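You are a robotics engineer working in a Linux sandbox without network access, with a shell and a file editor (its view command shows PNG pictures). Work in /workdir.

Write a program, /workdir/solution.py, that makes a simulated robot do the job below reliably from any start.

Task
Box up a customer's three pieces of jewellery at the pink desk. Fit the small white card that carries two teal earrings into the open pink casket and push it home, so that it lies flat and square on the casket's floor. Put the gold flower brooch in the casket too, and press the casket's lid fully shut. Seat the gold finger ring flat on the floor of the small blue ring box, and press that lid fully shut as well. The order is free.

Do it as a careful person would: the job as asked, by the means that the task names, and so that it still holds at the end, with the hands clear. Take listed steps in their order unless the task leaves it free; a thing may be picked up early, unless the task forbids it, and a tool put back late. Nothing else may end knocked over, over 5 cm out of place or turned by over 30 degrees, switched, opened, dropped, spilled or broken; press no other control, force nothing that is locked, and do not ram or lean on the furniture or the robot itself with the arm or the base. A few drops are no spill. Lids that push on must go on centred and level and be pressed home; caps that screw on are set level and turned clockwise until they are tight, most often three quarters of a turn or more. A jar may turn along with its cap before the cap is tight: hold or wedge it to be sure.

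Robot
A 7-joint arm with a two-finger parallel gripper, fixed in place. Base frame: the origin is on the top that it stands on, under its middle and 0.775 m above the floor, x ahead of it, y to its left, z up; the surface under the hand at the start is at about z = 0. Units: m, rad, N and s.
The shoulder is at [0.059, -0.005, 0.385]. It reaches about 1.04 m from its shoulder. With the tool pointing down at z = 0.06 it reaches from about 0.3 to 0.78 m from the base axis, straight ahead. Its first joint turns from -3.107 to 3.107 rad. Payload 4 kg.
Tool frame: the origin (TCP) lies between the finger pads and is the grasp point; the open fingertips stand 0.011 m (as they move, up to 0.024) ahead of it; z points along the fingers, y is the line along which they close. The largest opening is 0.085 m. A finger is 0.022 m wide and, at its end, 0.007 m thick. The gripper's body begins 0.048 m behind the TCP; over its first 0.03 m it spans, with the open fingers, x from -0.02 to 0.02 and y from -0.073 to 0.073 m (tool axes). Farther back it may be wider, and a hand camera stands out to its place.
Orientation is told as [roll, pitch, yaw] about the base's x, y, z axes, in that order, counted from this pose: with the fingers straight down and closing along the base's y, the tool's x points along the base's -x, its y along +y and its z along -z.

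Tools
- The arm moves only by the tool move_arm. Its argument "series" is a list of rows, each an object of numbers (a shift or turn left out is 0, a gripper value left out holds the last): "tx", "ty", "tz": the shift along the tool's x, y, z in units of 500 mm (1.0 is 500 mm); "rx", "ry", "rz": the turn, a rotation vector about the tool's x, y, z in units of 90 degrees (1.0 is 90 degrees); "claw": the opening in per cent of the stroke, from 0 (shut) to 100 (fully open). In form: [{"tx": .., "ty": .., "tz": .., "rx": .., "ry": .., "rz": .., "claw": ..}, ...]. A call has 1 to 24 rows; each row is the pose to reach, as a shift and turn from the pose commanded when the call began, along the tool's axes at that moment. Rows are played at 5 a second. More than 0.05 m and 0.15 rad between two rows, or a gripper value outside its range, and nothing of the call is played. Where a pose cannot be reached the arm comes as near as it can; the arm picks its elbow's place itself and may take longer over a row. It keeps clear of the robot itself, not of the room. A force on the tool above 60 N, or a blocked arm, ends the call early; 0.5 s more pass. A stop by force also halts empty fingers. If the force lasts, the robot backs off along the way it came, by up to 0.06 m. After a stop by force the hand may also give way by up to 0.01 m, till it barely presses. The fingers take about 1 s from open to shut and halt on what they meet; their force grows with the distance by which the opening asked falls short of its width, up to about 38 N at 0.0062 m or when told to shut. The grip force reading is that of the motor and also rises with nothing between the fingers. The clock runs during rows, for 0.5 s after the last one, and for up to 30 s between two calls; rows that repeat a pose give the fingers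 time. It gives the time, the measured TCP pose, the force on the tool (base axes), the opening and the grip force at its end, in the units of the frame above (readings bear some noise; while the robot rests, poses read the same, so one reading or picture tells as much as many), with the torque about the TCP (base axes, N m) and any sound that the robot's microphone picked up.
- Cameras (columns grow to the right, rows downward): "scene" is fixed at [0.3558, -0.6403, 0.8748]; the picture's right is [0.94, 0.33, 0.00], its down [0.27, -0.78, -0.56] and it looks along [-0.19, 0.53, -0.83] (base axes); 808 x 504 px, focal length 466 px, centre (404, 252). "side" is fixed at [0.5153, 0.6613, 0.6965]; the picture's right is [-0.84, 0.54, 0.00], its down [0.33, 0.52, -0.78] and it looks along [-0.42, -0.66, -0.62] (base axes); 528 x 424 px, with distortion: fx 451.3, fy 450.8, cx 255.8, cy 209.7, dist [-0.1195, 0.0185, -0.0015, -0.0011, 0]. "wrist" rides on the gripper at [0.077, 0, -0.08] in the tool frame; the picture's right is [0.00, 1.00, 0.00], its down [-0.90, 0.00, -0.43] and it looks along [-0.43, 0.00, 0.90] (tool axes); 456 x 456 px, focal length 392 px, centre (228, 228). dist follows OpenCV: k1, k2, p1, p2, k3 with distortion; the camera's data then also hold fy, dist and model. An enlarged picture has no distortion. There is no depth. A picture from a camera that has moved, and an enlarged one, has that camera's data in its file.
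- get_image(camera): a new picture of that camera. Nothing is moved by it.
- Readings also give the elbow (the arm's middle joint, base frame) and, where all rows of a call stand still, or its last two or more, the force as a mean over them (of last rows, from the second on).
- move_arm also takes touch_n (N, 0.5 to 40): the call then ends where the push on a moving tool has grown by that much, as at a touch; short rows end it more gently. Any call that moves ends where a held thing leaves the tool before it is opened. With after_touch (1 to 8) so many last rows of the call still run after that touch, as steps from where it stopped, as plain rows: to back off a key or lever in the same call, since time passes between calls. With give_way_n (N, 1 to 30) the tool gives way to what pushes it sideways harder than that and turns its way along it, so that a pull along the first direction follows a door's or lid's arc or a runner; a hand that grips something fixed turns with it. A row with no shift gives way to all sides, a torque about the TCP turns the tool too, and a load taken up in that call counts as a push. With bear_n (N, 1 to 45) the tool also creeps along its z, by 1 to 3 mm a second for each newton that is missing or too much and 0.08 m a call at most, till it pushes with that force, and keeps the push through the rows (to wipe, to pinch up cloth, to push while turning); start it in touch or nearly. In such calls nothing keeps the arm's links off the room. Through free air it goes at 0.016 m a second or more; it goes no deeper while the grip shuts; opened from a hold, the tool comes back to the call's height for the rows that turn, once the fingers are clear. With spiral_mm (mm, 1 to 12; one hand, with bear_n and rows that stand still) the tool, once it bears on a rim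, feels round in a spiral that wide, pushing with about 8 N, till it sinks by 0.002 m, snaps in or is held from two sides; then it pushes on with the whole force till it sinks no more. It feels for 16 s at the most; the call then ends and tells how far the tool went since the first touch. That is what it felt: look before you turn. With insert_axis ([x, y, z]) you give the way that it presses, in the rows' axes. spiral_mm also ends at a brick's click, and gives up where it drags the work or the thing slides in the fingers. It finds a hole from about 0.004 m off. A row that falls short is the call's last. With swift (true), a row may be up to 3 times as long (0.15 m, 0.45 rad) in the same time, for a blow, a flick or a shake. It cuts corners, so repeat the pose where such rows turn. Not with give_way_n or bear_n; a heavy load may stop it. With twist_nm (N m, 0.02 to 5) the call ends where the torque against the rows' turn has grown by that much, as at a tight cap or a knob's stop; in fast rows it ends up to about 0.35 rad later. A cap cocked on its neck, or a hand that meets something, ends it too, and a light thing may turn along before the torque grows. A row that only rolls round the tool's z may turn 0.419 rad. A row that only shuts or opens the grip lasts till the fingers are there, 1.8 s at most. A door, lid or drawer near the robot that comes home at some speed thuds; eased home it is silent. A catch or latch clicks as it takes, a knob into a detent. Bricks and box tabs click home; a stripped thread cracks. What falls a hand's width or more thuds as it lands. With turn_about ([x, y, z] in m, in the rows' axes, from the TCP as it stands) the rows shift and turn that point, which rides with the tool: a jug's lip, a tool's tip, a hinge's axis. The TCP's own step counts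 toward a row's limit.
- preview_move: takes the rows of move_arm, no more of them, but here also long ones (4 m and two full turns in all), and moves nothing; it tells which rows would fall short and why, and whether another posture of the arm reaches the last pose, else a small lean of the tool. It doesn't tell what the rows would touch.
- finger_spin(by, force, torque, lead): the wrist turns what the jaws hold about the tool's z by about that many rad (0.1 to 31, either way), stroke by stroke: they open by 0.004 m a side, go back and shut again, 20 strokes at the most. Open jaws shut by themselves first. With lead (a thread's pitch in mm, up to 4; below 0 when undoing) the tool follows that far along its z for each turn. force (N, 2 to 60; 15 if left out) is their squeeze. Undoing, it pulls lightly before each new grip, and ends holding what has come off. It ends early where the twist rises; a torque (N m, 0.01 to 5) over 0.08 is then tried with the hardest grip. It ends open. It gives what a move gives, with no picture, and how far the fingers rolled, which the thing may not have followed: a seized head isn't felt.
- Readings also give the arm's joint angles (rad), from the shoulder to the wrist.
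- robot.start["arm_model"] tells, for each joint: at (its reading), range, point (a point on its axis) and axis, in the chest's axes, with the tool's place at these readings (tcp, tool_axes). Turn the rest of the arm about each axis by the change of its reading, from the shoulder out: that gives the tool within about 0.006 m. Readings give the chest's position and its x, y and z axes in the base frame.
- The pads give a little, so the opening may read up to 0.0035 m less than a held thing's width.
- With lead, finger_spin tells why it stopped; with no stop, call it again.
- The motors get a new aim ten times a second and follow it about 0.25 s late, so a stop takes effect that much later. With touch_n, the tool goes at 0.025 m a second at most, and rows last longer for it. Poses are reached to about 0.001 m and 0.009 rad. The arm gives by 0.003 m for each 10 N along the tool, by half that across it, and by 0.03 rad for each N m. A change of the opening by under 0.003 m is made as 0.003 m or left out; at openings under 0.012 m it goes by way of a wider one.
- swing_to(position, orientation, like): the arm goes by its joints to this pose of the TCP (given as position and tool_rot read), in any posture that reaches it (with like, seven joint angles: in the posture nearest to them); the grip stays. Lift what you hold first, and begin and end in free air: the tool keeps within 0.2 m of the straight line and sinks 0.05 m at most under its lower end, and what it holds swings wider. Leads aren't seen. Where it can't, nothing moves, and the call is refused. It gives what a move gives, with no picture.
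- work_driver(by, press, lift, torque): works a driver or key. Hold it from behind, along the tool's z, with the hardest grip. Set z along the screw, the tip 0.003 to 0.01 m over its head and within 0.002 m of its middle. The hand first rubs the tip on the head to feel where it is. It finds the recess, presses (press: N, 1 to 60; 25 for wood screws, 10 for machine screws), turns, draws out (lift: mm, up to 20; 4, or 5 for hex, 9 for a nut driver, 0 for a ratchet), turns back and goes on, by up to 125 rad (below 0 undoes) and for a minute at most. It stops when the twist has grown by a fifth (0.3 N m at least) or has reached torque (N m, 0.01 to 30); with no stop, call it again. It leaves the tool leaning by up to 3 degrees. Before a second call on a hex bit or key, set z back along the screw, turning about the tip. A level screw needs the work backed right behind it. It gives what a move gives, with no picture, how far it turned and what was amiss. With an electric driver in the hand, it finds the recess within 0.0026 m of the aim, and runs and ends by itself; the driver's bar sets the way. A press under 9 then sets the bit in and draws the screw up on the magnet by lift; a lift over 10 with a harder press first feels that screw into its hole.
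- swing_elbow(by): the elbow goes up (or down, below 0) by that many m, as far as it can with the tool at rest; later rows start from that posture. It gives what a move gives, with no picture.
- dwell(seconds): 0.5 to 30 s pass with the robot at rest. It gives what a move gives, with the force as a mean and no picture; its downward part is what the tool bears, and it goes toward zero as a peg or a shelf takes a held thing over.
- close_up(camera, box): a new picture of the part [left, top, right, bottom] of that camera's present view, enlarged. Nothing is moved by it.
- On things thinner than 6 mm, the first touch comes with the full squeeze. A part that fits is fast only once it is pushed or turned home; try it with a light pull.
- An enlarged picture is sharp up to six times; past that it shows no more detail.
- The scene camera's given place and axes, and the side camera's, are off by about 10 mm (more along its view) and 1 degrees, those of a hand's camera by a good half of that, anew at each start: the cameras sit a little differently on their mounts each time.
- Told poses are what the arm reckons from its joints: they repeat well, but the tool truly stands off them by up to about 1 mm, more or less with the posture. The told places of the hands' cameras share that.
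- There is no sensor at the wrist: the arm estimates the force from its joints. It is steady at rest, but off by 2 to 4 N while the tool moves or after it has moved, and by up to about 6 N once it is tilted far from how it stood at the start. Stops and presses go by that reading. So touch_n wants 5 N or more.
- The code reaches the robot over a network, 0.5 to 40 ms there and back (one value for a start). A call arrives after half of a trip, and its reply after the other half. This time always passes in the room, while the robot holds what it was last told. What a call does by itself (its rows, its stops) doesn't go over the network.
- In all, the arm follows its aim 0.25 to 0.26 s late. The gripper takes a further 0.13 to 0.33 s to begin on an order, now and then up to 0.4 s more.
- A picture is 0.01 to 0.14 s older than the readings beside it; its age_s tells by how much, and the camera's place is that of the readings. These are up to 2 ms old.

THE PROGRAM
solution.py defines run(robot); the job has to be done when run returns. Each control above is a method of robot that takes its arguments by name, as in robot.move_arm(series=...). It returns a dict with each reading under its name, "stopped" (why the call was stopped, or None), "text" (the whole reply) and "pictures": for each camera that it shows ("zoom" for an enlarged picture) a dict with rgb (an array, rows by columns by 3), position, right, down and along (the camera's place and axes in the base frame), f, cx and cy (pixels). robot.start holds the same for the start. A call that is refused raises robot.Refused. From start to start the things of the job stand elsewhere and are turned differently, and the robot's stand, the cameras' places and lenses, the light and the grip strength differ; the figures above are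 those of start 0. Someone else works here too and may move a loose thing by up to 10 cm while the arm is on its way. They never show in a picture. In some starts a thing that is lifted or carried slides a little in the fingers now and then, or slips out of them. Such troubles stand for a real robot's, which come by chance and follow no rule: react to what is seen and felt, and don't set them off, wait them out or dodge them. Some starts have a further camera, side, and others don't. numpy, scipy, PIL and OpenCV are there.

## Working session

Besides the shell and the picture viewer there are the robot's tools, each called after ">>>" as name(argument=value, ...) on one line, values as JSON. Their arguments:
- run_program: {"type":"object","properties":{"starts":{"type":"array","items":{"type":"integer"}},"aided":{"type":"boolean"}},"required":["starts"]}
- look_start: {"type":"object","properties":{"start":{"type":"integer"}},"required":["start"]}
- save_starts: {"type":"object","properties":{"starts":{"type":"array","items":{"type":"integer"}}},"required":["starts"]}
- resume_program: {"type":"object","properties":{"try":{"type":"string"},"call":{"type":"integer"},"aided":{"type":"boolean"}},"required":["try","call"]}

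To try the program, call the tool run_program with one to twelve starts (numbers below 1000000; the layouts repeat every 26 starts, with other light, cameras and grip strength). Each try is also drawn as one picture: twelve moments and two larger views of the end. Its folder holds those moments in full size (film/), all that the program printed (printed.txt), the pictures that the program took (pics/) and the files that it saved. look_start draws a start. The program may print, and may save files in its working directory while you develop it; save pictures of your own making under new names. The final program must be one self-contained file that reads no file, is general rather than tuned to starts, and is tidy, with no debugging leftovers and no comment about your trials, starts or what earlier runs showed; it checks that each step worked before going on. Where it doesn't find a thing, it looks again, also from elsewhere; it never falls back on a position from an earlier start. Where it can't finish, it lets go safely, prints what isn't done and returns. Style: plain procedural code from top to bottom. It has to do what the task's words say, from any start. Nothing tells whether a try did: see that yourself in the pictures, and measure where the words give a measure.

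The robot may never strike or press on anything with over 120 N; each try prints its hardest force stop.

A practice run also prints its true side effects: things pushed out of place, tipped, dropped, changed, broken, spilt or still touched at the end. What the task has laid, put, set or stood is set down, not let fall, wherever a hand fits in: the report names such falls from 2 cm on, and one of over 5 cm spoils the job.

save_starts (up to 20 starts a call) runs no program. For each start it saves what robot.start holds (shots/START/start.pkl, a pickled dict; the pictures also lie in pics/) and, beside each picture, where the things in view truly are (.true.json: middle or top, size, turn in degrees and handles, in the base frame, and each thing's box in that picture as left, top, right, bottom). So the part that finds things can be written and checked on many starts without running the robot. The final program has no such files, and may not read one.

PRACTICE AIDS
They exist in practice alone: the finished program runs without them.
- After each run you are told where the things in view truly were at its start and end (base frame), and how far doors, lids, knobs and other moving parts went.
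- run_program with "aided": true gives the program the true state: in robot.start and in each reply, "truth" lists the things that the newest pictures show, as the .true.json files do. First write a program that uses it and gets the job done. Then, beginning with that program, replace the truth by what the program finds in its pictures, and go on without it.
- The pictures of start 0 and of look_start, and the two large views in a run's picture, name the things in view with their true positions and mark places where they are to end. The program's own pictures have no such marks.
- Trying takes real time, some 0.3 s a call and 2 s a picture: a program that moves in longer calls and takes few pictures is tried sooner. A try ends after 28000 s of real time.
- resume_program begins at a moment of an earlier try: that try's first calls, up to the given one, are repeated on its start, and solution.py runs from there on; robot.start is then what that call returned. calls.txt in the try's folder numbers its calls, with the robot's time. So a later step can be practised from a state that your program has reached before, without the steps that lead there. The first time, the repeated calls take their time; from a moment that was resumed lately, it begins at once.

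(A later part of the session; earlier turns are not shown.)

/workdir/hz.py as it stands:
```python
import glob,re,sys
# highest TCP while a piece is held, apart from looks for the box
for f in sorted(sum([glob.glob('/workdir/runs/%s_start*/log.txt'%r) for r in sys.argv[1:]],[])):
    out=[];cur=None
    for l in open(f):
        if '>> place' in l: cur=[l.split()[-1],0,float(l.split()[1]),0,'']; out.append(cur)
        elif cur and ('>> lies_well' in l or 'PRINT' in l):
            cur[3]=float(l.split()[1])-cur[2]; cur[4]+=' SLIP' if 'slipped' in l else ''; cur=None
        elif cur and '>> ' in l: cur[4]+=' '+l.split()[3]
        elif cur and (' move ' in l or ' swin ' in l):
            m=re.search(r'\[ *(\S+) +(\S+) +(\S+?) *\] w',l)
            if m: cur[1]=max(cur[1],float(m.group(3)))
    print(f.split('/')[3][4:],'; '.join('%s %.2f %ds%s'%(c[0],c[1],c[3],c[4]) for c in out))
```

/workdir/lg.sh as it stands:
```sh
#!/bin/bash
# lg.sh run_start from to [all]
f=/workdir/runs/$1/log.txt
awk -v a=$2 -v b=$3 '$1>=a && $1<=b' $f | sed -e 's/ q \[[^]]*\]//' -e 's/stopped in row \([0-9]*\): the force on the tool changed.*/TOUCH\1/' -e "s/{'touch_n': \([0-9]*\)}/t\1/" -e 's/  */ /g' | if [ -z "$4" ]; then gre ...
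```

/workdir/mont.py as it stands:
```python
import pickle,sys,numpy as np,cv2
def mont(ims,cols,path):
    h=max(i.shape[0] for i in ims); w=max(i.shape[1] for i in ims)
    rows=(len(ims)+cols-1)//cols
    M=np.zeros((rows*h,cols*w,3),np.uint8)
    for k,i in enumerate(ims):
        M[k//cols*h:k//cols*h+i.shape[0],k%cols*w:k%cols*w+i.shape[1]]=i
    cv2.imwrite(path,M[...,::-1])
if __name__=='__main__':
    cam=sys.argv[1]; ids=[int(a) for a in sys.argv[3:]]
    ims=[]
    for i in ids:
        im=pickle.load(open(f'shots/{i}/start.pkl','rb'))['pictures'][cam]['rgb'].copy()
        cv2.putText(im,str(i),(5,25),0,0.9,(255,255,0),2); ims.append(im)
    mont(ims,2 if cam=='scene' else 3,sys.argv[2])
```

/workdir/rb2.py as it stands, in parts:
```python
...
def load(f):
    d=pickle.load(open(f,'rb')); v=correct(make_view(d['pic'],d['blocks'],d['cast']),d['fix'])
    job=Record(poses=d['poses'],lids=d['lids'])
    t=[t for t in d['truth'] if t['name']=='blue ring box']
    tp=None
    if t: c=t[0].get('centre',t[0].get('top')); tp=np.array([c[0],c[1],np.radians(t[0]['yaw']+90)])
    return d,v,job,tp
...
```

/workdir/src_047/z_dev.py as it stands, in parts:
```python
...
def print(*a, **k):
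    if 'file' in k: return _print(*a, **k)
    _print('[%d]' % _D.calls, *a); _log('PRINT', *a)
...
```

View /workdir/v/a.png

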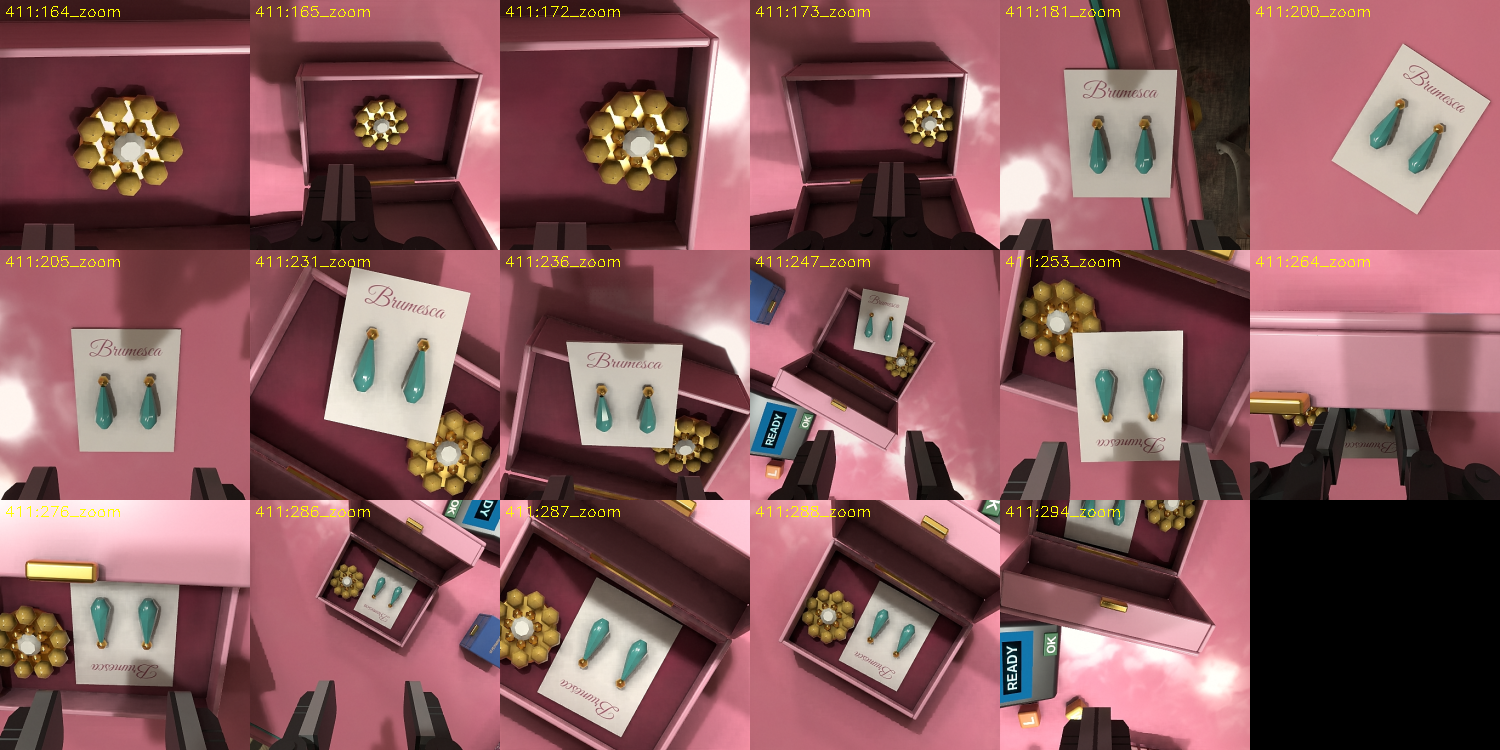

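>>> run_program(starts=[406,33,277,500,501,502,503,504], aided=true)

```text
start 406: the program ran to its end; ended at 322 s after 226 calls; force stops 0; side effects: none; picture: runs/050_start406/film.png
truly, at the start (base frame, m): drop earring card middle [0.224, -0.378, 0.005], turned -30.0 degrees; pink trinket casket top [0.283, -0.099, 0.024], turned -45.0 degrees; flower brooch middle [0.255, 0.313, 0.005], turned 164.0 degrees; pink trinket casket lid middle [0.327, -0.055, 0.078], turned to 100.0 degrees (shut 0.0, open 100.0); finger ring middle [0.262, -0.442, 0.003], turned 42.0 degrees; blue ring box top [0.403, -0.191, 0.012], turned -135.0 degrees; blue ring box lid middle [0.431, -0.219, 0.043], turned to 100.0 degrees (shut 0.0, open 100.0); wire bead necklace middle [0.643, -0.03, 0.163], turned 155.0 degrees; wire bead necklace middle [0.676, -0.077, 0.172], turned -115.0 degrees; wire bead necklace middle [0.667, -0.097, 0.163], turned -115.0 degrees; wire bead necklace middle [0.7, -0.026, 0.181], turned 65.0 degrees; wire bead necklace middle [0.709, -0.006, 0.181], turned 65.0 degrees; hand gel cap middle [0.569, -0.111, 0.097], turned -135.0 degrees; marker cap middle [0.497, 0.114, 0.164], turned -135.0 degrees; wire bead necklace middle [0.733, -0.073, 0.172], turned -25.0 degrees; rose picture tile middle [0.586, -0.229, 0.14], turned -127.0 degrees
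truly, at the end (base frame, m): drop earring card middle [0.291, -0.108, 0.029], turned -45.0 degrees; pink trinket casket top [0.283, -0.099, 0.024], turned -45.0 degrees; flower brooch middle [0.259, -0.074, 0.029], turned -113.0 degrees; pink trinket casket lid middle [0.283, -0.099, 0.057], turned to -0.0 degrees (shut 0.0, open 100.0); finger ring middle [0.404, -0.191, 0.015], turned 76.0 degrees; blue ring box top [0.404, -0.191, 0.012], turned -135.0 degrees; blue ring box lid middle [0.403, -0.191, 0.033], turned to -0.0 degrees (shut 0.0, open 100.0); trinket casket middle [0.283, -0.099, 0.02], turned -45.0 degrees; card terminal ok key middle [0.389, -0.031, 0.02], slid to -0.0 (shut 0.0, open 0.003); ring box middle [0.404, -0.191, 0.01], turned -135.0 degrees; card terminal middle [0.442, -0.046, 0.021], turned -127.0 degrees; marker cap middle [0.497, 0.114, 0.164], turned -135.0 degrees; owl picture tile middle [0.509, -0.306, 0.14], turned -138.0 degrees; size marker middle [0.411, 0.05, 0.009], turned -85.0 degrees; hand gel cap middle [0.569, -0.111, 0.097], turned -135.0 degrees; size marker middle [0.455, 0.026, 0.009], turned -115.0 degrees
truly, parts that move: pink trinket casket lid turns from 0 (shut) to 100 (open) degrees: 100 at the start, -0 to 100 on the way, -0 at the end; blue ring box lid turns from 0 (shut) to 100 (open) degrees: 100 at the start, -0 to 100 on the way, -0 at the end; card terminal ok key slides from 0 (shut) to 3 (open) mm: -0 at the start, -0 to -0 on the way, -0 at the end; cash register seven key slides from 0 (shut) to 3 (open) mm: -0 at the start, -0 to -0 on the way, -0 at the end; cash register four key slides from 0 (shut) to 3 (open) mm: -0 at the start, -0 to -0 on the way, -0 at the end; cash register eight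 key slides from 0 (shut) to 3 (open) mm: -0 at the start, -0 to -0 on the way, -0 at the end; cash register one key slides from 0 (shut) to 3 (open) mm: -0 at the start, -0 to -0 on the way, -0 at the end; cash register two key slides from 0 (shut) to 3 (open) mm: -0 at the start, -0 to -0 on the way, -0 at the end
[113] pack: the brooch slipped out of the fingers
[133] pack: the brooch slipped out of the fingers
[226] All three pieces are packed and both lids are shut.

start 33: the program ran to its end; ended at 335 s after 247 calls; force stops 0; side effects: none; picture: runs/050_start33/film.png
truly, at the start (base frame, m): drop earring card middle [0.023, -0.336, 0.005], turned -94.0 degrees; pink trinket casket top [0.13, -0.27, 0.024], turned -90.0 degrees; flower brooch middle [0.214, 0.046, 0.005], turned 0.0 degrees; pink trinket casket lid middle [0.193, -0.27, 0.078], turned to 100.0 degrees (shut 0.0, open 100.0); finger ring middle [0.037, -0.259, 0.003], turned 18.0 degrees; blue ring box top [0.15, -0.42, 0.012], turned 180.0 degrees; blue ring box lid middle [0.15, -0.46, 0.043], turned to 100.0 degrees (shut 0.0, open 100.0); rose picture tile middle [0.253, -0.576, 0.14], turned -172.0 degrees; hand gel cap middle [0.324, -0.48, 0.097], turned 180.0 degrees; wire bead necklace middle [0.403, -0.54, 0.163], turned -160.0 degrees; wire bead necklace middle [0.433, -0.476, 0.163], turned 110.0 degrees; wire bead necklace middle [0.423, -0.533, 0.172], turned -160.0 degrees; owl picture tile middle [0.143, -0.576, 0.14], turned 177.0 degrees; wire bead necklace middle [0.476, -0.514, 0.181], turned 20.0 degrees; hand gel bottle middle [0.324, -0.48, 0.05], turned 180.0 degrees; wire bead necklace middle [0.497, -0.506, 0.181], turned 20.0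 degrees
truly, at the end (base frame, m): drop earring card middle [0.129, -0.279, 0.029], turned -90.0 degrees; pink trinket casket top [0.129, -0.267, 0.024], turned -90.0 degrees; flower brooch middle [0.129, -0.233, 0.029], turned -177.0 degrees; pink trinket casket lid middle [0.129, -0.267, 0.057], turned to -0.0 degrees (shut 0.0, open 100.0); finger ring middle [0.15, -0.42, 0.015], turned -60.0 degrees; blue ring box top [0.15, -0.421, 0.012], turned -180.0 degrees; blue ring box lid middle [0.15, -0.42, 0.033], turned to -0.0 degrees (shut 0.0, open 100.0); trinket casket middle [0.129, -0.267, 0.02], turned -90.0 degrees; card terminal ok key middle [0.253, -0.297, 0.02], slid to -0.0 (shut 0.0, open 0.003); ring box middle [0.15, -0.421, 0.01], turned -180.0 degrees; card terminal middle [0.28, -0.345, 0.021], turned -172.0 degrees; marker cap middle [0.432, -0.271, 0.164], turned 180.0 degrees; size marker middle [0.326, -0.256, 0.009], turned -130.0 degrees; owl picture tile middle [0.143, -0.576, 0.14], turned 177.0 degrees; hand gel cap middle [0.324, -0.48, 0.097], turned 180.0 degrees; size marker middle [0.34, -0.303, 0.009], turned -160.0 degrees
truly, parts that move: pink trinket casket lid turns from 0 (shut) to 100 (open) degrees: 100 at the start, -0 to 100 on the way, -0 at the end; blue ring box lid turns from 0 (shut) to 100 (open) degrees: 100 at the start, -0 to 100 on the way, -0 at the end; card terminal ok key slides from 0 (shut) to 3 (open) mm: -0 at the start, -0 to -0 on the way, -0 at the end; cash register seven key slides from 0 (shut) to 3 (open) mm: -0 at the start, -0 to -0 on the way, -0 at the end; cash register nine key slides from 0 (shut) to 3 (open) mm: -0 at the start, -0 to -0 on the way, -0 at the end; cash register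 four key slides from 0 (shut) to 3 (open) mm: -0 at the start, -0 to -0 on the way, -0 at the end; cash register one key slides from 0 (shut) to 3 (open) mm: -0 at the start, -0 to -0 on the way, -0 at the end; pink desk middle drawer slides from 0 (shut) to 220 (open) mm: 0 at the start, 0 to 0 on the way, 0 at the end
[106] pack: the fingers closed to 0 mm, which is not the brooch
[192] pack: the card slipped out of the fingers
[247] All three pieces are packed and both lids are shut.

start 277: the program ran to its end; ended at 270 s after 193 calls; force stops 0; side effects: none; picture: runs/050_start277/film.png
truly, at the start (base frame, m): drop earring card middle [0.226, -0.285, 0.005], turned -95.0 degrees; pink trinket casket top [0.283, -0.099, 0.024], turned -45.0 degrees; flower brooch middle [0.263, 0.25, 0.005], turned 77.0 degrees; pink trinket casket lid middle [0.327, -0.055, 0.078], turned to 100.0 degrees (shut 0.0, open 100.0); finger ring middle [0.365, -0.499, 0.003], turned -11.0 degrees; blue ring box top [0.403, -0.191, 0.012], turned -135.0 degrees; blue ring box lid middle [0.431, -0.219, 0.043], turned to 100.0 degrees (shut 0.0, open 100.0); church picture tile middle [0.431, -0.384, 0.14], turned -133.0 degrees; cash register one key middle [0.47, -0.463, 0.129], slid to -0.0 (shut 0.0, open 0.003); cash register four key middle [0.5, -0.433, 0.142], slid to -0.0 (shut 0.0, open 0.003); cash register seven key middle [0.53, -0.403, 0.155], slid to -0.0 (shut 0.0, open 0.003); cash register two key middle [0.5, -0.492, 0.129], slid to -0.0 (shut 0.0, open 0.003); owl picture tile middle [0.509, -0.306, 0.14], turned -138.0 degrees; cash register five key middle [0.529, -0.462, 0.142], slid to -0.0 (shut 0.0, open 0.003); cash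 register eight key middle [0.559, -0.433, 0.155], slid to -0.0 (shut 0.0, open 0.003); lace box lid middle [0.492, -0.306, 0.082], turned -133.0 degrees
truly, at the end (base frame, m): drop earring card middle [0.29, -0.108, 0.029], turned -45.0 degrees; pink trinket casket top [0.283, -0.099, 0.024], turned -45.0 degrees; flower brooch middle [0.259, -0.074, 0.029], turned 4.0 degrees; pink trinket casket lid middle [0.283, -0.099, 0.057], turned to -0.0 degrees (shut 0.0, open 100.0); finger ring middle [0.405, -0.191, 0.015], turned -36.0 degrees; blue ring box top [0.404, -0.191, 0.012], turned -135.0 degrees; blue ring box lid middle [0.403, -0.19, 0.033], turned to -0.0 degrees (shut 0.0, open 100.0); trinket casket middle [0.283, -0.099, 0.02], turned -45.0 degrees; card terminal ok key middle [0.389, -0.031, 0.02], slid to -0.0 (shut 0.0, open 0.003); ring box middle [0.404, -0.191, 0.01], turned -135.0 degrees; card terminal middle [0.442, -0.046, 0.021], turned -127.0 degrees; marker cap middle [0.497, 0.114, 0.164], turned -135.0 degrees; owl picture tile middle [0.509, -0.306, 0.14], turned -138.0 degrees; size marker middle [0.411, 0.05, 0.009], turned -85.0 degrees; size marker middle [0.455, 0.026, 0.009], turned -115.0 degrees; church picture tile middle [0.431, -0.384, 0.14], turned -133.0 degrees
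truly, parts that move: pink trinket casket lid turns from 0 (shut) to 100 (open) degrees: 100 at the start, -0 to 100 on the way, -0 at the end; blue ring box lid turns from 0 (shut) to 100 (open) degrees: 100 at the start, -0 to 100 on the way, -0 at the end; cash register one key slides from 0 (shut) to 3 (open) mm: -0 at the start, -0 to -0 on the way, -0 at the end; cash register four key slides from 0 (shut) to 3 (open) mm: -0 at the start, -0 to -0 on the way, -0 at the end; cash register seven key slides from 0 (shut) to 3 (open) mm: -0 at the start, -0 to -0 on the way, -0 at the end; cash register two key slides from 0 (shut) to 3 (open) mm: -0 at the start, -0 to -0 on the way, -0 at the end; cash register five key slides from 0 (shut) to 3 (open) mm: -0 at the start, -0 to -0 on the way, -0 at the end; cash register eight key slides from 0 (shut) to 3 (open) mm: -0 at the start, -0 to -0 on the way, -0 at the end
[193] All three pieces are packed and both lids are shut.

start 500: the program ran to its end; ended at 412 s after 285 calls; force stops 0; side effects: none; picture: runs/050_start500/film.png
truly, at the start (base frame, m): drop earring card middle [0.021, -0.197, 0.005], turned 95.0 degrees; pink trinket casket top [0.13, -0.27, 0.024], turned -90.0 degrees; flower brooch middle [0.186, -0.157, 0.005], turned 92.0 degrees; pink trinket casket lid middle [0.193, -0.27, 0.078], turned to 100.0 degrees (shut 0.0, open 100.0); finger ring middle [0.03, -0.253, 0.003], turned 24.0 degrees; blue ring box top [0.15, -0.42, 0.012], turned 180.0 degrees; blue ring box lid middle [0.15, -0.46, 0.043], turned to 100.0 degrees (shut 0.0, open 100.0); owl picture tile middle [0.143, -0.576, 0.14], turned 177.0 degrees; church picture tile middle [0.033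, -0.576, 0.14], turned -178.0 degrees; cash register seven key middle [0.089, -0.659, 0.155], slid to -0.0 (shut 0.0, open 0.003); cash register four key middle [0.047, -0.66, 0.142], slid to -0.0 (shut 0.0, open 0.003); rose picture tile middle [0.253, -0.576, 0.14], turned -172.0 degrees; lace box lid middle [0.132, -0.564, 0.082], turned -178.0 degrees; cash register eight key middle [0.089, -0.701, 0.155], slid to -0.0 (shut 0.0, open 0.003); cash register one key middle [0.005, -0.66, 0.129], slid to -0.0 (shut 0.0, open 0.003); lace-covered box middle [0.132, -0.564, 0.041], turned -178.0 degrees
truly, at the end (base frame, m): drop earring card middle [0.129, -0.281, 0.029], turned 89.0 degrees; pink trinket casket top [0.13, -0.269, 0.024], turned -90.0 degrees; flower brooch middle [0.133, -0.233, 0.029], turned -110.0 degrees; pink trinket casket lid middle [0.13, -0.269, 0.057], turned to -0.0 degrees (shut 0.0, open 100.0); finger ring middle [0.149, -0.42, 0.015], turned -60.0 degrees; blue ring box top [0.149, -0.421, 0.012], turned -180.0 degrees; blue ring box lid middle [0.149, -0.42, 0.033], turned to -0.0 degrees (shut 0.0, open 100.0); trinket casket middle [0.13, -0.269, 0.02], turned -90.0 degrees; card terminal ok key middle [0.253, -0.297, 0.02], slid to -0.0 (shut 0.0, open 0.003); ring box middle [0.149, -0.421, 0.01], turned -180.0 degrees; card terminal middle [0.28, -0.345, 0.021], turned -172.0 degrees; marker cap middle [0.432, -0.271, 0.164], turned -180.0 degrees; size marker middle [0.326, -0.256, 0.009], turned -130.0 degrees; owl picture tile middle [0.143, -0.576, 0.14], turned 177.0 degrees; hand gel cap middle [0.324, -0.48, 0.097], turned 180.0 degrees; size marker middle [0.34, -0.303, 0.009], turned -160.0 degrees
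truly, parts that move: pink trinket casket lid turns from 0 (shut) to 100 (open) degrees: 100 at the start, -0 to 100 on the way, -0 at the end; blue ring box lid turns from 0 (shut) to 100 (open) degrees: 100 at the start, -0 to 100 on the way, -0 at the end; cash register seven key slides from 0 (shut) to 3 (open) mm: -0 at the start, -0 to -0 on the way, -0 at the end; cash register four key slides from 0 (shut) to 3 (open) mm: -0 at the start, -0 to -0 on the way, -0 at the end; cash register eight key slides from 0 (shut) to 3 (open) mm: -0 at the start, -0 to -0 on the way, -0 at the end; cash register one key slides from 0 (shut) to 3 (open) mm: -0 at the start, -0 to -0 on the way, -0 at the end; card terminal ok key slides from 0 (shut) to 3 (open) mm: -0 at the start, -0 to -0 on the way, -0 at the end; pink desk middle drawer slides from 0 (shut) to 220 (open) mm: 0 at the start, 0 to 0 on the way, 0 at the end
[155] pack: the arm would not come all the way down
[204] pack: the arm would not come all the way down
[285] All three pieces are packed and both lids are shut.

start 501: the program ran to its end; ended at 302 s after 225 calls; force stops 0; side effects: none; picture: runs/050_start501/film.png
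truly, at the start (base frame, m): drop earring card middle [0.023, -0.336, 0.005], turned -94.0 degrees; pink trinket casket top [0.13, -0.27, 0.024], turned -90.0 degrees; flower brooch middle [0.214, 0.046, 0.005], turned 0.0 degrees; pink trinket casket lid middle [0.193, -0.27, 0.078], turned to 100.0 degrees (shut 0.0, open 100.0); finger ring middle [0.037, -0.259, 0.003], turned 18.0 degrees; blue ring box top [0.15, -0.42, 0.012], turned 180.0 degrees; blue ring box lid middle [0.15, -0.46, 0.043], turned to 100.0 degrees (shut 0.0, open 100.0); church picture tile middle [0.033, -0.576, 0.14], turned -178.0 degrees; owl picture tile middle [0.143, -0.576, 0.14], turned 177.0 degrees; cash register four key middle [0.047, -0.66, 0.142], slid to -0.0 (shut 0.0, open 0.003); cash register seven key middle [0.089, -0.66, 0.155], slid to -0.0 (shut 0.0, open 0.003); cash register one key middle [0.005, -0.66, 0.129], slid to -0.0 (shut 0.0, open 0.003); lace box lid middle [0.132, -0.564, 0.082], turned -178.0 degrees; cash register five key middle [0.047, -0.701, 0.142], slid to -0.0 (shut 0.0, open 0.003); cash register eight key middle [0.089, -0.701, 0.155], slid to -0.0 (shut 0.0, open 0.003); cash register two key middle [0.005, -0.701, 0.129], slid to -0.0 (shut 0.0, open 0.003)
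truly, at the end (base frame, m): drop earring card middle [0.13, -0.281, 0.029], turned -90.0 degrees; pink trinket casket top [0.13, -0.27, 0.024], turned -90.0 degrees; flower brooch middle [0.132, -0.234, 0.029], turned -157.0 degrees; pink trinket casket lid middle [0.13, -0.27, 0.057], turned to -0.0 degrees (shut 0.0, open 100.0); finger ring middle [0.15, -0.421, 0.015], turned -79.0 degrees; blue ring box top [0.15, -0.42, 0.012], turned -179.0 degrees; blue ring box lid middle [0.15, -0.419, 0.033], turned to -0.0 degrees (shut 0.0, open 100.0); trinket casket middle [0.13, -0.27, 0.02], turned -90.0 degrees; card terminal ok key middle [0.253, -0.297, 0.02], slid to -0.0 (shut 0.0, open 0.003); ring box middle [0.15, -0.42, 0.01], turned -179.0 degrees; card terminal middle [0.28, -0.345, 0.021], turned -172.0 degrees; marker cap middle [0.432, -0.271, 0.164], turned 180.0 degrees; size marker middle [0.326, -0.256, 0.009], turned -130.0 degrees; owl picture tile middle [0.143, -0.576, 0.14], turned 177.0 degrees; hand gel cap middle [0.324, -0.48, 0.097], turned 180.0 degrees; size marker middle [0.34, -0.303, 0.009], turned -160.0 degrees
truly, parts that move: pink trinket casket lid turns from 0 (shut) to 100 (open) degrees: 100 at the start, -0 to 100 on the way, -0 at the end; blue ring box lid turns from 0 (shut) to 100 (open) degrees: 100 at the start, -0 to 100 on the way, -0 at the end; cash register four key slides from 0 (shut) to 3 (open) mm: -0 at the start, -0 to -0 on the way, -0 at the end; cash register seven key slides from 0 (shut) to 3 (open) mm: -0 at the start, -0 to -0 on the way, -0 at the end; cash register one key slides from 0 (shut) to 3 (open) mm: -0 at the start, -0 to -0 on the way, -0 at the end; cash register five key slides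 from 0 (shut) to 3 (open) mm: -0 at the start, -0 to -0 on the way, -0 at the end; cash register eight key slides from 0 (shut) to 3 (open) mm: -0 at the start, -0 to -0 on the way, -0 at the end; cash register two key slides from 0 (shut) to 3 (open) mm: -0 at the start, -0 to -0 on the way, -0 at the end
[74] pack: the fingers closed to 0 mm, which is not the ring
[225] All three pieces are packed and both lids are shut.

start 502: the program ran to its end; ended at 303 s after 218 calls; force stops 0; side effects: none; picture: runs/050_start502/film.png
truly, at the start (base frame, m): drop earring card middle [0.306, -0.458, 0.005], turned 167.0 degrees; pink trinket casket top [0.283, -0.099, 0.024], turned -45.0 degrees; flower brooch middle [0.229, 0.034, 0.005], turned -40.0 degrees; pink trinket casket lid middle [0.327, -0.055, 0.078], turned to 100.0 degrees (shut 0.0, open 100.0); finger ring middle [0.221, -0.221, 0.003], turned -56.0 degrees; blue ring box top [0.403, -0.191, 0.012], turned -135.0 degrees; blue ring box lid middle [0.431, -0.219, 0.043], turned to 100.0 degrees (shut 0.0, open 100.0); marker cap middle [0.497, 0.114, 0.164], turned -135.0 degrees; pompom pen middle [0.508, 0.153, 0.103], turned -135.0 degrees; wire bead necklace middle [0.643, -0.03, 0.163], turned 155.0 degrees; marker pen middle [0.497, 0.114, 0.087], turned -135.0 degrees; pencil middle [0.527, 0.124, 0.079], turned -135.0 degrees; wire bead necklace middle [0.7, -0.026, 0.181], turned 65.0 degrees; wire bead necklace middle [0.676, -0.077, 0.172], turned -115.0 degrees; hand gel cap middle [0.569, -0.11, 0.097], turned -135.0 degrees; wire bead necklace middle [0.709, -0.006, 0.181], turned 65.0 degrees
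truly, at the end (base frame, m): drop earring card middle [0.291, -0.108, 0.029], turned 134.0 degrees; pink trinket casket top [0.282, -0.098, 0.024], turned -45.0 degrees; flower brooch middle [0.258, -0.072, 0.029], turned -158.0 degrees; pink trinket casket lid middle [0.282, -0.099, 0.057], turned to -0.0 degrees (shut 0.0, open 100.0); finger ring middle [0.404, -0.189, 0.015], turned -90.0 degrees; blue ring box top [0.404, -0.19, 0.012], turned -135.0 degrees; blue ring box lid middle [0.404, -0.19, 0.033], turned to -0.0 degrees (shut 0.0, open 100.0); trinket casket middle [0.282, -0.098, 0.02], turned -45.0 degrees; card terminal ok key middle [0.389, -0.031, 0.02], slid to -0.0 (shut 0.0, open 0.003); ring box middle [0.404, -0.19, 0.01], turned -135.0 degrees; card terminal middle [0.442, -0.046, 0.021], turned -127.0 degrees; marker cap middle [0.497, 0.114, 0.164], turned -135.0 degrees; owl picture tile middle [0.509, -0.306, 0.14], turned -138.0 degrees; size marker middle [0.411, 0.05, 0.009], turned -85.0 degrees; hand gel cap middle [0.569, -0.11, 0.097], turned -135.0 degrees; size marker middle [0.455, 0.026, 0.009], turned -115.0 degrees
truly, parts that move: pink trinket casket lid turns from 0 (shut) to 100 (open) degrees: 100 at the start, -0 to 100 on the way, -0 at the end; blue ring box lid turns from 0 (shut) to 100 (open) degrees: 100 at the start, -0 to 100 on the way, -0 at the end; card terminal ok key slides from 0 (shut) to 3 (open) mm: -0 at the start, -0 to -0 on the way, -0 at the end; cash register seven key slides from 0 (shut) to 3 (open) mm: -0 at the start, -0 to -0 on the way, -0 at the end; cash register four key slides from 0 (shut) to 3 (open) mm: -0 at the start, -0 to -0 on the way, -0 at the end; cash register eight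 key slides from 0 (shut) to 3 (open) mm: -0 at the start, -0 to -0 on the way, -0 at the end; cash register one key slides from 0 (shut) to 3 (open) mm: -0 at the start, -0 to -0 on the way, -0 at the end; cash register two key slides from 0 (shut) to 3 (open) mm: -0 at the start, -0 to -0 on the way, -0 at the end
[162] pack: the card slipped out of the fingers
[218] All three pieces are packed and both lids are shut.

start 503: the program ran to its end; ended at 415 s after 312 calls; force stops 0; side effects: none; picture: runs/050_start503/film.png
truly, at the start (base frame, m): drop earring card middle [0.149, -0.3, 0.005], turned -163.0 degrees; pink trinket casket top [0.283, -0.099, 0.024], turned -45.0 degrees; flower brooch middle [0.356, 0.088, 0.005], turned -61.0 degrees; pink trinket casket lid middle [0.327, -0.055, 0.078], turned to 100.0 degrees (shut 0.0, open 100.0); finger ring middle [0.335, -0.467, 0.003], turned 56.0 degrees; blue ring box top [0.403, -0.191, 0.012], turned -135.0 degrees; blue ring box lid middle [0.431, -0.219, 0.043], turned to 100.0 degrees (shut 0.0, open 100.0); church picture tile middle [0.431, -0.384, 0.14], turned -133.0 degrees; owl picture tile middle [0.509, -0.306, 0.14], turned -138.0 degrees; cash register seven key middle [0.53, -0.403, 0.155], slid to -0.0 (shut 0.0, open 0.003); cash register four key middle [0.5, -0.433, 0.142], slid to -0.0 (shut 0.0, open 0.003); lace box lid middle [0.492, -0.306, 0.082], turned -133.0 degrees; cash register one key middle [0.47, -0.463, 0.129], slid to -0.0 (shut 0.0, open 0.003); cash register eight key middle [0.559, -0.433, 0.155], slid to -0.0 (shut 0.0, open 0.003); cash register five key middle [0.529, -0.462, 0.142], slid to -0.0 (shut 0.0, open 0.003);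 rose picture tile middle [0.586, -0.229, 0.14], turned -127.0 degrees
truly, at the end (base frame, m): drop earring card middle [0.29, -0.107, 0.029], turned 135.0 degrees; pink trinket casket top [0.282, -0.098, 0.024], turned -45.0 degrees; flower brooch middle [0.259, -0.073, 0.029], turned -103.0 degrees; pink trinket casket lid middle [0.282, -0.099, 0.057], turned to -0.0 degrees (shut 0.0, open 100.0); finger ring middle [0.404, -0.191, 0.015], turned 104.0 degrees; blue ring box top [0.403, -0.191, 0.012], turned -135.0 degrees; blue ring box lid middle [0.403, -0.19, 0.033], turned to -0.0 degrees (shut 0.0, open 100.0); trinket casket middle [0.282, -0.098, 0.02], turned -45.0 degrees; card terminal ok key middle [0.389, -0.031, 0.02], slid to -0.0 (shut 0.0, open 0.003); ring box middle [0.403, -0.191, 0.01], turned -135.0 degrees; card terminal middle [0.442, -0.046, 0.021], turned -127.0 degrees; marker cap middle [0.497, 0.114, 0.164], turned -135.0 degrees; owl picture tile middle [0.51, -0.305, 0.14], turned -138.0 degrees; size marker middle [0.411, 0.05, 0.009], turned -85.0 degrees; hand gel cap middle [0.569, -0.11, 0.097], turned -135.0 degrees; size marker middle [0.455, 0.026, 0.009], turned -115.0 degrees
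truly, parts that move: pink trinket casket lid turns from 0 (shut) to 100 (open) degrees: 100 at the start, -0 to 100 on the way, -0 at the end; blue ring box lid turns from 0 (shut) to 100 (open) degrees: 100 at the start, -0 to 100 on the way, -0 at the end; cash register seven key slides from 0 (shut) to 3 (open) mm: -0 at the start, -0 to -0 on the way, -0 at the end; cash register four key slides from 0 (shut) to 3 (open) mm: -0 at the start, -0 to -0 on the way, -0 at the end; cash register one key slides from 0 (shut) to 3 (open) mm: -0 at the start, -0 to -0 on the way, -0 at the end; cash register eight key slides from 0 (shut) to 3 (open) mm: -0 at the start, -0 to -0 on the way, -0 at the end; cash register five key slides from 0 (shut) to 3 (open) mm: -0 at the start, -0 to -0 on the way, -0 at the end; cash register two key slides from 0 (shut) to 3 (open) mm: -0 at the start, -0 to -0 on the way, -0 at the end
[74] pack: the ring slipped out of the fingers
[228] pack: the card slipped out of the fingers
[256] pack: the card slipped out of the fingers
[312] All three pieces are packed and both lids are shut.

start 504: the program ran to its end; ended at 259 s after 196 calls; force stops 0; side effects: none; picture: runs/050_start504/film.png
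truly, at the start (base frame, m): drop earring card middle [0.316, -0.262, 0.005], turned 145.0 degrees; pink trinket casket top [0.283, -0.099, 0.024], turned -45.0 degrees; flower brooch middle [0.294, 0.181, 0.005], turned 44.0 degrees; pink trinket casket lid middle [0.327, -0.055, 0.078], turned to 100.0 degrees (shut 0.0, open 100.0); finger ring middle [0.263, -0.226, 0.003], turned 102.0 degrees; blue ring box top [0.403, -0.191, 0.012], turned -135.0 degrees; blue ring box lid middle [0.431, -0.219, 0.043], turned to 100.0 degrees (shut 0.0, open 100.0); wire bead necklace middle [0.643, -0.03, 0.163], turned 155.0 degrees; wire bead necklace middle [0.676, -0.077, 0.172], turned -115.0 degrees; wire bead necklace middle [0.667, -0.097, 0.163], turned -115.0 degrees; hand gel cap middle [0.569, -0.11, 0.097], turned -135.0 degrees; wire bead necklace middle [0.7, -0.026, 0.181], turned 65.0 degrees; wire bead necklace middle [0.709, -0.006, 0.181], turned 65.0 degrees; rose picture tile middle [0.586, -0.229, 0.14], turned -127.0 degrees; wire bead necklace middle [0.733, -0.073, 0.172], turned -25.0 degrees; marker cap middle [0.497, 0.114, 0.164], turned -135.0 degrees
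truly, at the end (base frame, m): drop earring card middle [0.291, -0.107, 0.029], turned 135.0 degrees; pink trinket casket top [0.283, -0.099, 0.024], turned -45.0 degrees; flower brooch middle [0.262, -0.073, 0.029], turned -23.0 degrees; pink trinket casket lid middle [0.283, -0.099, 0.057], turned to -0.0 degrees (shut 0.0, open 100.0); finger ring middle [0.405, -0.192, 0.015], turned 137.0 degrees; blue ring box top [0.405, -0.191, 0.012], turned -135.0 degrees; blue ring box lid middle [0.404, -0.191, 0.033], turned to -0.0 degrees (shut 0.0, open 100.0); trinket casket middle [0.283, -0.099, 0.02], turned -45.0 degrees; card terminal ok key middle [0.389, -0.031, 0.02], slid to -0.0 (shut 0.0, open 0.003); ring box middle [0.405, -0.191, 0.01], turned -135.0 degrees; card terminal middle [0.442, -0.046, 0.021], turned -127.0 degrees; marker cap middle [0.497, 0.114, 0.164], turned -135.0 degrees; owl picture tile middle [0.509, -0.306, 0.14], turned -138.0 degrees; size marker middle [0.411, 0.05, 0.009], turned -85.0 degrees; hand gel cap middle [0.569, -0.11, 0.097], turned -135.0 degrees; church picture tile middle [0.431, -0.384, 0.14], turned -133.0 degrees
truly, parts that move: pink trinket casket lid turns from 0 (shut) to 100 (open) degrees: 100 at the start, -0 to 100 on the way, -0 at the end; blue ring box lid turns from 0 (shut) to 100 (open) degrees: 100 at the start, -0 to 100 on the way, -0 at the end; card terminal ok key slides from 0 (shut) to 3 (open) mm: -0 at the start, -0 to -0 on the way, -0 at the end; cash register seven key slides from 0 (shut) to 3 (open) mm: -0 at the start, -0 to -0 on the way, -0 at the end; cash register four key slides from 0 (shut) to 3 (open) mm: -0 at the start, -0 to -0 on the way, -0 at the end; cash register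 eight key slides from 0 (shut) to 3 (open) mm: -0 at the start, -0 to -0 on the way, -0 at the end; cash register one key slides from 0 (shut) to 3 (open) mm: -0 at the start, -0 to -0 on the way, -0 at the end; cash register two key slides from 0 (shut) to 3 (open) mm: -0 at the start, -0 to -0 on the way, -0 at the end
[196] All three pieces are packed and both lids are shut.
```

```bash
cd /workdir && cp -r src src_050
python3 hz.py 050; grep -h "scan ring\|edges ring box" runs/050_start406/log.txt | head -6; ./lg.sh 050_start500 143 160 a | cut -c1-230; echo; ./lg.sh 050_start500 196 207 a | cut -c1-230
```

```text
start277 ring 0.12 20s; brooch 0.16 18s; card 0.12 21s
start33 ring 0.16 20s; brooch 0.16 24s; card 0.08 8s SLIP; card 0.12 20s
start406 ring 0.10 18s; brooch 0.16 3s SLIP; brooch 0.18 8s SLIP; brooch 0.13 26s; card 0.12 19s
start500 ring 0.10 19s; brooch 0.12 24s; card 0.12 21s
start501 ring 0.10 19s; brooch 0.16 22s; card 0.12 17s
start502 ring 0.16 19s; brooch 0.15 21s; card 0.06 3s SLIP; card 0.12 22s
start503 ring 0.12 7s SLIP; ring 0.10 21s; brooch 0.16 16s; card 0.08 12s SLIP; card 0.10 6s SLIP; card 0.11 17s
start504 ring 0.10 18s; brooch 0.16 18s; card 0.12 20s
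 36  44.9   scan ring box score 1.28 [ 0.4035 -0.1913  5.4978] err [ 0.5 -0.3  0. ] z0.012
 36  44.9   edges ring box crisp 0.98 moved [ 0.1 -0.1  0.1] err [ 0.6 -0.4  0.1] z0.012
 43  56.9   scan ring score 1.54 [ 0.2618 -0.4425  0.    ] err [  -0.2   -0.5 -132. ] z0.003
 62  89.2   scan ring score 1.68 [ 0.2622 -0.4417  0.    ] err [   0.2    0.3 -132. ] z0.003
 76 105.0   edges ring box crisp 0.98 moved [-0.1  0.  -0.3] err [ 0.5 -0.4 -0.1] z0.012
 85 117.7   scan ring score 1.76 [ 0.4038 -0.1915  0.    ] err [  -0.2   -0.5 -167. ] z0.015
143 196.1 move 7 [ 0.1303 -0.2654 0.1153] w 0.0 F [-0.4 -2.3 -1.6] 
143 196.1 >> lies_well brooch
144 196.1 scan brooch score 1.00 [ 0.1322 -0.232 0. ] err [-0.8 1. 20. ] z0.029
145 196.1 edges casket crisp 0.63 moved [-0.8 -0.2 -0.3] err [-0.4 -1. -0.1] z0.024
145 196.1 >> make_room card
145 196.1 tightness 0.00
145 196.1 >> pick card
145 196.1 choose 0.50 own 0.45 crowd [0. 0.] head 185 pitch -20 roll -0 r 0.249 az -124 tw -51
146 196.1 preview every row is in reach
147 197.5 move 3 [ 0.13 -0.2658 0.22 ] w 0.0 F [-0.2 -2.1 0. ] 
148 199.5 move 7 [-0.0432 -0.2029 0.2207] w 0.0 F [-1.2 -3.3 -1.6] 
149 201.8 move 9 [ 0.0046 -0.1973 0.0897] w 0.0 F [-0.5 -2.9 -2.2] 
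150 203.4 move 1 [ 0.0045 -0.1973 0.0898] w 0.0444 F [-0.4 -2.9 -2.3] 
151 203.4 scan card score 1.07 [ 0.024 -0.1962 3.2289] err [3. 0.8 0. ] z0.005
151 203.4 edges card crisp 0.93 moved [-1.8 -0.4 0.1] err [1.2 0.4 0.1] z0.005
152 204.4 move 1 [ 0.0061 -0.199 0.0888] w 0.0444 F [-0.6 -0.7 -0.8] 
153 207.4 move 12 t8 [ 0.0263 -0.1961 0.0333] w 0.0444 F [-0.1 -1.9 -0.4] 
154 209.3 move 16 t6 [ 0.0272 -0.1959 0.0299] w 0.0444 F [-0.6 -2.8 -0.6] 
155 210.7 move 13 t6 [ 0.0272 -0.1959 0.0299] w 0.0444 F [-0.6 -2.8 -0.6] 
155 210.7 PRINT pack: the arm would not come all the way down
155 210.7 >> back_off
156 212.2 move 5 t15 [ 0.0268 -0.196 0.0502] w 0.0444 F [ 0.7 -1.8 -2.1] 
157 214.7 move 6 t15 [ 0.0097 -0.1974 0.0966] w 0.0448 F [ 0.4 -1.5 -3. ] 
157 214.7 >> find casket
157 214.7 choose 0.05 own 0.00 crowd [0.] head 210 pitch 15 roll -0 r 0.275 az -48 tw -102
158 216.1 move 4 [-0.0352 -0.2009 0.2203] w 0.0444 F [ 0.5 -2.1 -2.6] 
159 219.1 move 8 [ 0.1751 -0.2443 0.2329] w 0.0444 F [-0.2 -2.8 -1.8] 
160 220.6 move 1 [ 0.1773 -0.2422 0.233 ] w 0.0444 F [-0.7 -0.9 -2. ] 

196 272.6 move 24 [-0.0316 -0.2063 0.2233] w 0.0 F [ 1.7 -1. -0.8] 
197 275.2 move 10 [-0.0566 -0.203 0.2202] w 0.0 F [ 1.9 -1. -0.8] 
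198 277.5 move 9 [-0.0337 -0.199 0.092 ] w 0.0 F [-0.7 -0.8 0.1] 
199 279.1 move 1 [-0.0337 -0.199 0.0922] w 0.0436 F [-0.7 -0.7 -0.1] 
200 279.1 scan card score 1.08 [-0.0302 -0.1979 3.3161] err [-0.2 -0.9 -2. ] z0.005
200 279.1 edges card crisp 0.97 moved [-0.7 0. 1.6] err [-0.9 -0.8 -0.4] z0.005
201 279.9 move 1 [-0.0346 -0.1984 0.091 ] w 0.0436 F [ 0. -1.3 -0.1] 
202 282.9 move 12 t8 [-0.0251 -0.1967 0.0328] w 0.0436 F [-0.8 -1.6 1.5] 
203 289.4 move 17 t6 [-0.0244 -0.1965 0.0259] w 0.0436 F [ 0.7 -2.1 0.9] 
204 290.8 move 10 t6 [-0.0244 -0.1966 0.0259] w 0.0436 F [ 0.6 -2.1 0.9] 
204 290.8 PRINT pack: the arm would not come all the way down
204 290.8 >> back_off
205 292.1 move 4 t15 [-0.024 -0.1965 0.0461] w 0.0436 F [ 0.9 -1.7 -2.7] 
206 294.6 move 5 t15 [-0.0324 -0.1978 0.0955] w 0.0436 F [-0.7 -1.5 -0.4] 
206 294.6 >> find casket
206 294.6 choose 0.14 own 0.12 crowd [0.] head -15 pitch 25 roll -0 r 0.258 az -125 tw 110
207 296.0 move 4 [-0.0537 -0.2022 0.2205] w 0.0436 F [-0.8 0. -1. ] 
```

```bash
cd /workdir && python3 - <<'E'
import glob,pickle,numpy as np
last={}
for f in sorted(glob.glob('runs/050_start503/v*.pkl')):
    p=pickle.load(open(f,'rb'))
    for t in p['truth'] or []:
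        n=t['name']
        if 'tile' in n or 'lace' in n and 'neck' not in n:
            c=np.round(t.get('centre',t.get('top')),4)
            if n not in last or abs(c-last[n]).max()>0.0002: print(f[-7:-4],n,c)
            last[n]=c
E
./lg.sh 050_start503 60 130 | grep -v preview | cut -c1-200 | head -60
```

```text
004 church picture tile [ 0.431 -0.384  0.14 ]
004 owl picture tile [ 0.509 -0.306  0.14 ]
004 lace box lid [ 0.492 -0.306  0.082]
010 rose picture tile [ 0.586 -0.229  0.14 ]
062 lace-covered box [ 0.492 -0.306  0.041]
082 owl picture tile [ 0.51  -0.305  0.14 ]
082 lace box lid [ 0.494 -0.304  0.082]
082 rose picture tile [ 0.588 -0.228  0.14 ]
082 church picture tile [ 0.432 -0.383  0.14 ]
104 lace-covered box [ 0.493 -0.305  0.041]
 62 89.7 scan ring score 1.82 [ 0.3346 -0.4681 0. ] err [ -0.4 -1.1 -146. ] z0.003
 68 99.9 >> place ring
 68 99.9 choose 1.20 own 0.60 crowd [0. 0.09 0. ] head -45 pitch 10 roll -0 r 0.343 az -27 tw -18
 69 99.9 way [ 0.324 -0.457 0.117] [ 0.235 -0.289 0.117] [ 0.307 -0.233 0.117] [ 0.399 -0.187 0.117] [ 0.404 -0.193 0.07 ]
 74 107.2 PRINT pack: the ring slipped out of the fingers
 74 107.2 >> back_off
 76 111.0 >> recover ring
 76 111.0 >> find ring
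 76 111.0 choose 0.00 own 0.00 crowd [0.] head -45 pitch 15 roll -0 r 0.260 az -21 tw -24
 78 112.8 swin 0 {'by': 0.3} [ 0.3883 -0.1772 0.22 ] w 0.0 F [ 1. 0.4 -0.6] 
 83 115.4 scan ring score 0.21 [ 0.3822 -0.1966 0. ] err [ 15.2 10.4 -162. ] z0.011
 83 115.4 scan ring score 0.20 [ 0.3834 -0.1966 0. ] err [ 16.4 10.4 -162. ] z0.011
 83 115.4 choose 0.08 own 0.00 crowd [0.] head 255 pitch 15 roll -0 r 0.261 az 6 tw -111
 85 119.9 swin 0 {'by': 0.3} [ 0.2993 -0.0489 0.2565] w 0.0 F [ 1.2 -1. -0.4] 
 87 119.9 scan ring score 0.09 [ 0.3001 -0.0886 0. ] err [ -66.9 118.4 -162. ] z0.011
 87 119.9 choose 0.00 own 0.00 crowd [0.] head 270 pitch 15 roll -0 r 0.346 az 17 tw -107
 90 121.5 scan ring score 0.31 [ 0.3856 -0.0442 0. ] err [ 18.6 162.8 -162. ] z0.011
 90 121.5 choose 0.12 own 0.12 crowd [0.] head -60 pitch 25 roll -0 r 0.343 az 46 tw -106
 94 123.8 scan ring score 0.28 [0.4122 0.0455 0. ] err [ 45.2 252.5 -162. ] z0.011
 94 123.8 >> lay_flat ring
 94 123.8 >> sight_askew ring
 94 123.8 choose 0.00 own 0.00 crowd [0.] head 240 pitch 15 roll -0 r 0.411 az -10 tw -110
 96 126.4 choose 0.48 own 0.48 crowd [0.] head 270 pitch 35 roll -0 r 0.355 az 18 tw -108
 98 130.1 swin 0 {'by': 0.3} [ 0.3975 -0.0478 0.2209] w 0.0 F [ 0.9 1.8 -1.2] 
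101 131.9 choose 0.49 own 0.48 crowd [0.] head 210 pitch -5 roll -0 r 0.364 az -35 tw -115
104 135.6 askew 382 middle [ 0.3675 -0.2069 0.0145] sd [0.0019 0.0049] minor [-0.9537 0.3009] true (array([ 0.367 , -0.207 , 2.8274]), 0.011, 90)
104 135.6 tightness 0.00
104 135.6 tightness 0.00
104 135.6 tightness 0.04
104 135.6 tightness 0.00
104 135.6 >> drag ring
104 135.6 choose 0.03 own 0.02 crowd [0. 0. 0. 0.] head 225 pitch 5 roll -0 r 0.364 az -30 tw -105
108 138.6 scan ring score 0.26 [ 0.3707 -0.2141 0. ] err [ 3.7 -7.1 -162. ] z0.011
108 138.6 scan ring score 0.24 [ 0.3751 -0.2101 0. ] err [ 8.1 -3.1 -162. ] z0.011
116 153.3 dragged [-0.0137 0.0043 0. ] now [ 0.3565 -0.2034 -0.7882] true (array([ 0.354 , -0.203 , 2.3038]), 0.003, 0) box (array([ 0.403 , -0.191 , -0.7854]), 0.012, None)
116 153.3 >> find ring
116 153.3 choose 0.00 own 0.00 crowd [0.] head 240 pitch 15 roll -0 r 0.374 az -14 tw -106
121 156.3 scan ring score 1.80 [ 0.3541 -0.2038 0. ] err [ 0.1 -0.8 -132. ] z0.003
121 156.3 >> make_room ring
121 156.3 tightness 0.00
121 156.3 >> pick ring
121 156.3 choose 2.27 own 2.26 crowd [0. 0.] head 240 pitch 10 roll -0 r 0.357 az -26 tw -94
126 161.1 scan ring score 1.86 [ 0.3549 -0.2034 0. ] err [ 0.9 -0.4 -132. ] z0.003
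```

```bash
cd /workdir && ./lg.sh 050_start503 54 80 a | grep -v preview | cut -c1-190; cat mp.py | head -30
```

```text
 54 73.5 scan brooch score 0.97 [0.3575 0.0882 0. ] err [ 1.5 0.2 -29. ] z0.005
 54 73.5 >> find card
 54 73.5 choose 0.00 own 0.00 crowd [0.] head -15 pitch 15 roll -0 r 0.268 az -98 tw 83
 55 81.8 move 14 [ 0.0986 -0.2864 0.2336] w 0.0703 F [-0.1 -0.1 -1.2] 
 57 81.8 scan card score 1.08 [ 0.1482 -0.2999 5.0615] err [-0.8 0.1 3. ] z0.005
 57 81.8 edges card crisp 0.97 moved [ 1.3 -1.6 -2.5] err [ 0.5 -1.6 0.5] z0.005
 57 81.8 >> make_room ring
 57 81.8 tightness 0.00
 57 81.8 >> pick ring
 57 81.8 choose 2.25 own 2.20 crowd [0. 0.] head -40 pitch 10 roll -0 r 0.493 az -62 tw 22
 59 85.9 move 10 [ 0.3069 -0.4467 0.2197] w 0.0703 F [ 0.1 -0.2 -0.7] 
 60 88.3 move 9 [ 0.3262 -0.4611 0.0904] w 0.0703 F [0.5 0.2 0.7] 
 61 89.7 move 1 [ 0.3263 -0.461 0.0903] w 0.0365 F [0.5 0.2 0.7] 
 62 89.7 scan ring score 1.82 [ 0.3346 -0.4681 0. ] err [ -0.4 -1.1 -146. ] z0.003
 63 90.4 move 1 [ 0.3264 -0.4609 0.0903] w 0.0365 F [ 0.7 0.3 -0.1] 
 64 93.3 move 12 t8 [ 0.3336 -0.4675 0.0336] w 0.0365 F [0.7 0.2 0.5] 
 65 96.3 move 18 t6 [ 0.3339 -0.4684 0.0252] w 0.0365 F [-0.3 -1.8 1.9] TOUCH12
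 66 97.0 move 1 [ 0.3338 -0.4687 0.0269] w 0.036 F [-1.8 -2.2 0.8] 
 67 98.5 move 1 [ 0.3359 -0.4677 0.0282] w 0.0211 F [-1.7 -0.9 3.3] 
 68 99.9 move 4 [ 0.3318 -0.4641 0.0571] w 0.0211 F [ 0.5 0.4 -2.3] 
 68 99.9 >> place ring
 68 99.9 choose 1.20 own 0.60 crowd [0. 0.09 0. ] head -45 pitch 10 roll -0 r 0.343 az -27 tw -18
 69 99.9 way [ 0.324 -0.457 0.117] [ 0.235 -0.289 0.117] [ 0.307 -0.233 0.117] [ 0.399 -0.187 0.117] [ 0.404 -0.193 0.07 ]
 70 101.4 move 3 [ 0.3233 -0.4565 0.1167] w 0.0211 F [ 0.3 -0.1 -1.6] 
 71 103.3 move 7 [ 0.2349 -0.2893 0.1182] w 0.0211 F [ 1.5 -2. -0.3] 
 72 104.8 move 4 [ 0.3076 -0.2331 0.1165] w 0.0211 F [ 0.6 -0.6 -0.9] 
 73 106.1 move 4 [ 0.3983 -0.1873 0.1162] w 0.0 F [-0.9 0. -0.4] stopped in row 4: the held thing left the tool; the commanded pose is 
 74 107.2 dwel 0 {'seconds': 0.6} [ 0.3983 -0.1872 0.1162] w 0.0 F [-0.7 0.2 -0.5] 
 74 107.2 PRINT pack: the ring slipped out of the fingers
 74 107.2 >> back_off
 75 108.5 move 4 t15 [ 0.3987 -0.1875 0.1361] w 0.0 F [ 1. 0.3 -1.6] 
 76 111.0 move 6 t15 [ 0.392 -0.1809 0.1858] w 0.0 F [ 1.1 -0.1 -2. ] 
 76 111.0 >> recover ring
 76 111.0 >> find ring
 76 111.0 choose 0.00 own 0.00 crowd [0.] head -45 pitch 15 roll -0 r 0.260 az -21 tw -24
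 77 111.8 move 1 [ 0.389 -0.1771 0.2199] w 0.0 F [ 0.6 -0.3 -0.7] 
 78 112.8 swin 0 {'by': 0.3} [ 0.3883 -0.1772 0.22 ] w 0.0 F [ 1. 0.4 -0.6] 
 79 114.0 move 2 [ 0.3598 -0.1477 0.2329] w 0.0 F [ 0.9 -1.3 -0.7] 
 80 114.7 move 1 [ 0.36 -0.1494 0.2332] w 0.0 F [-0.3 0.3 -0.1] 
import sys,pickle,numpy as np,cv2,glob
from mont import mont
ims=[]
for r in sys.argv[1:]:
    f='runs/%s/map.pkl'%r
    m=pickle.load(open(f,'rb'))
    c=m['carved']; im=cv2.applyColorMap((c/0.24*255).astype(np.uint8),cv2.COLORMAP_JET)[...,::-1].copy()
    e=cv2.morphologyEx(m['desk'].astype(np.uint8),cv2.MORPH_GRADIENT,np.ones((2,2),np.uint8))>0; im[e]=255
    im=cv2.resize(im[::-1,::-1][:260],None,fx=1.5,fy=1.5,interpolation=cv2.INTER_NEAREST); cv2.putText(im,r,(4,16),0,0.5,(255,255,0),1); ims.append(im)
mont(ims,2,'v/b.png')
```

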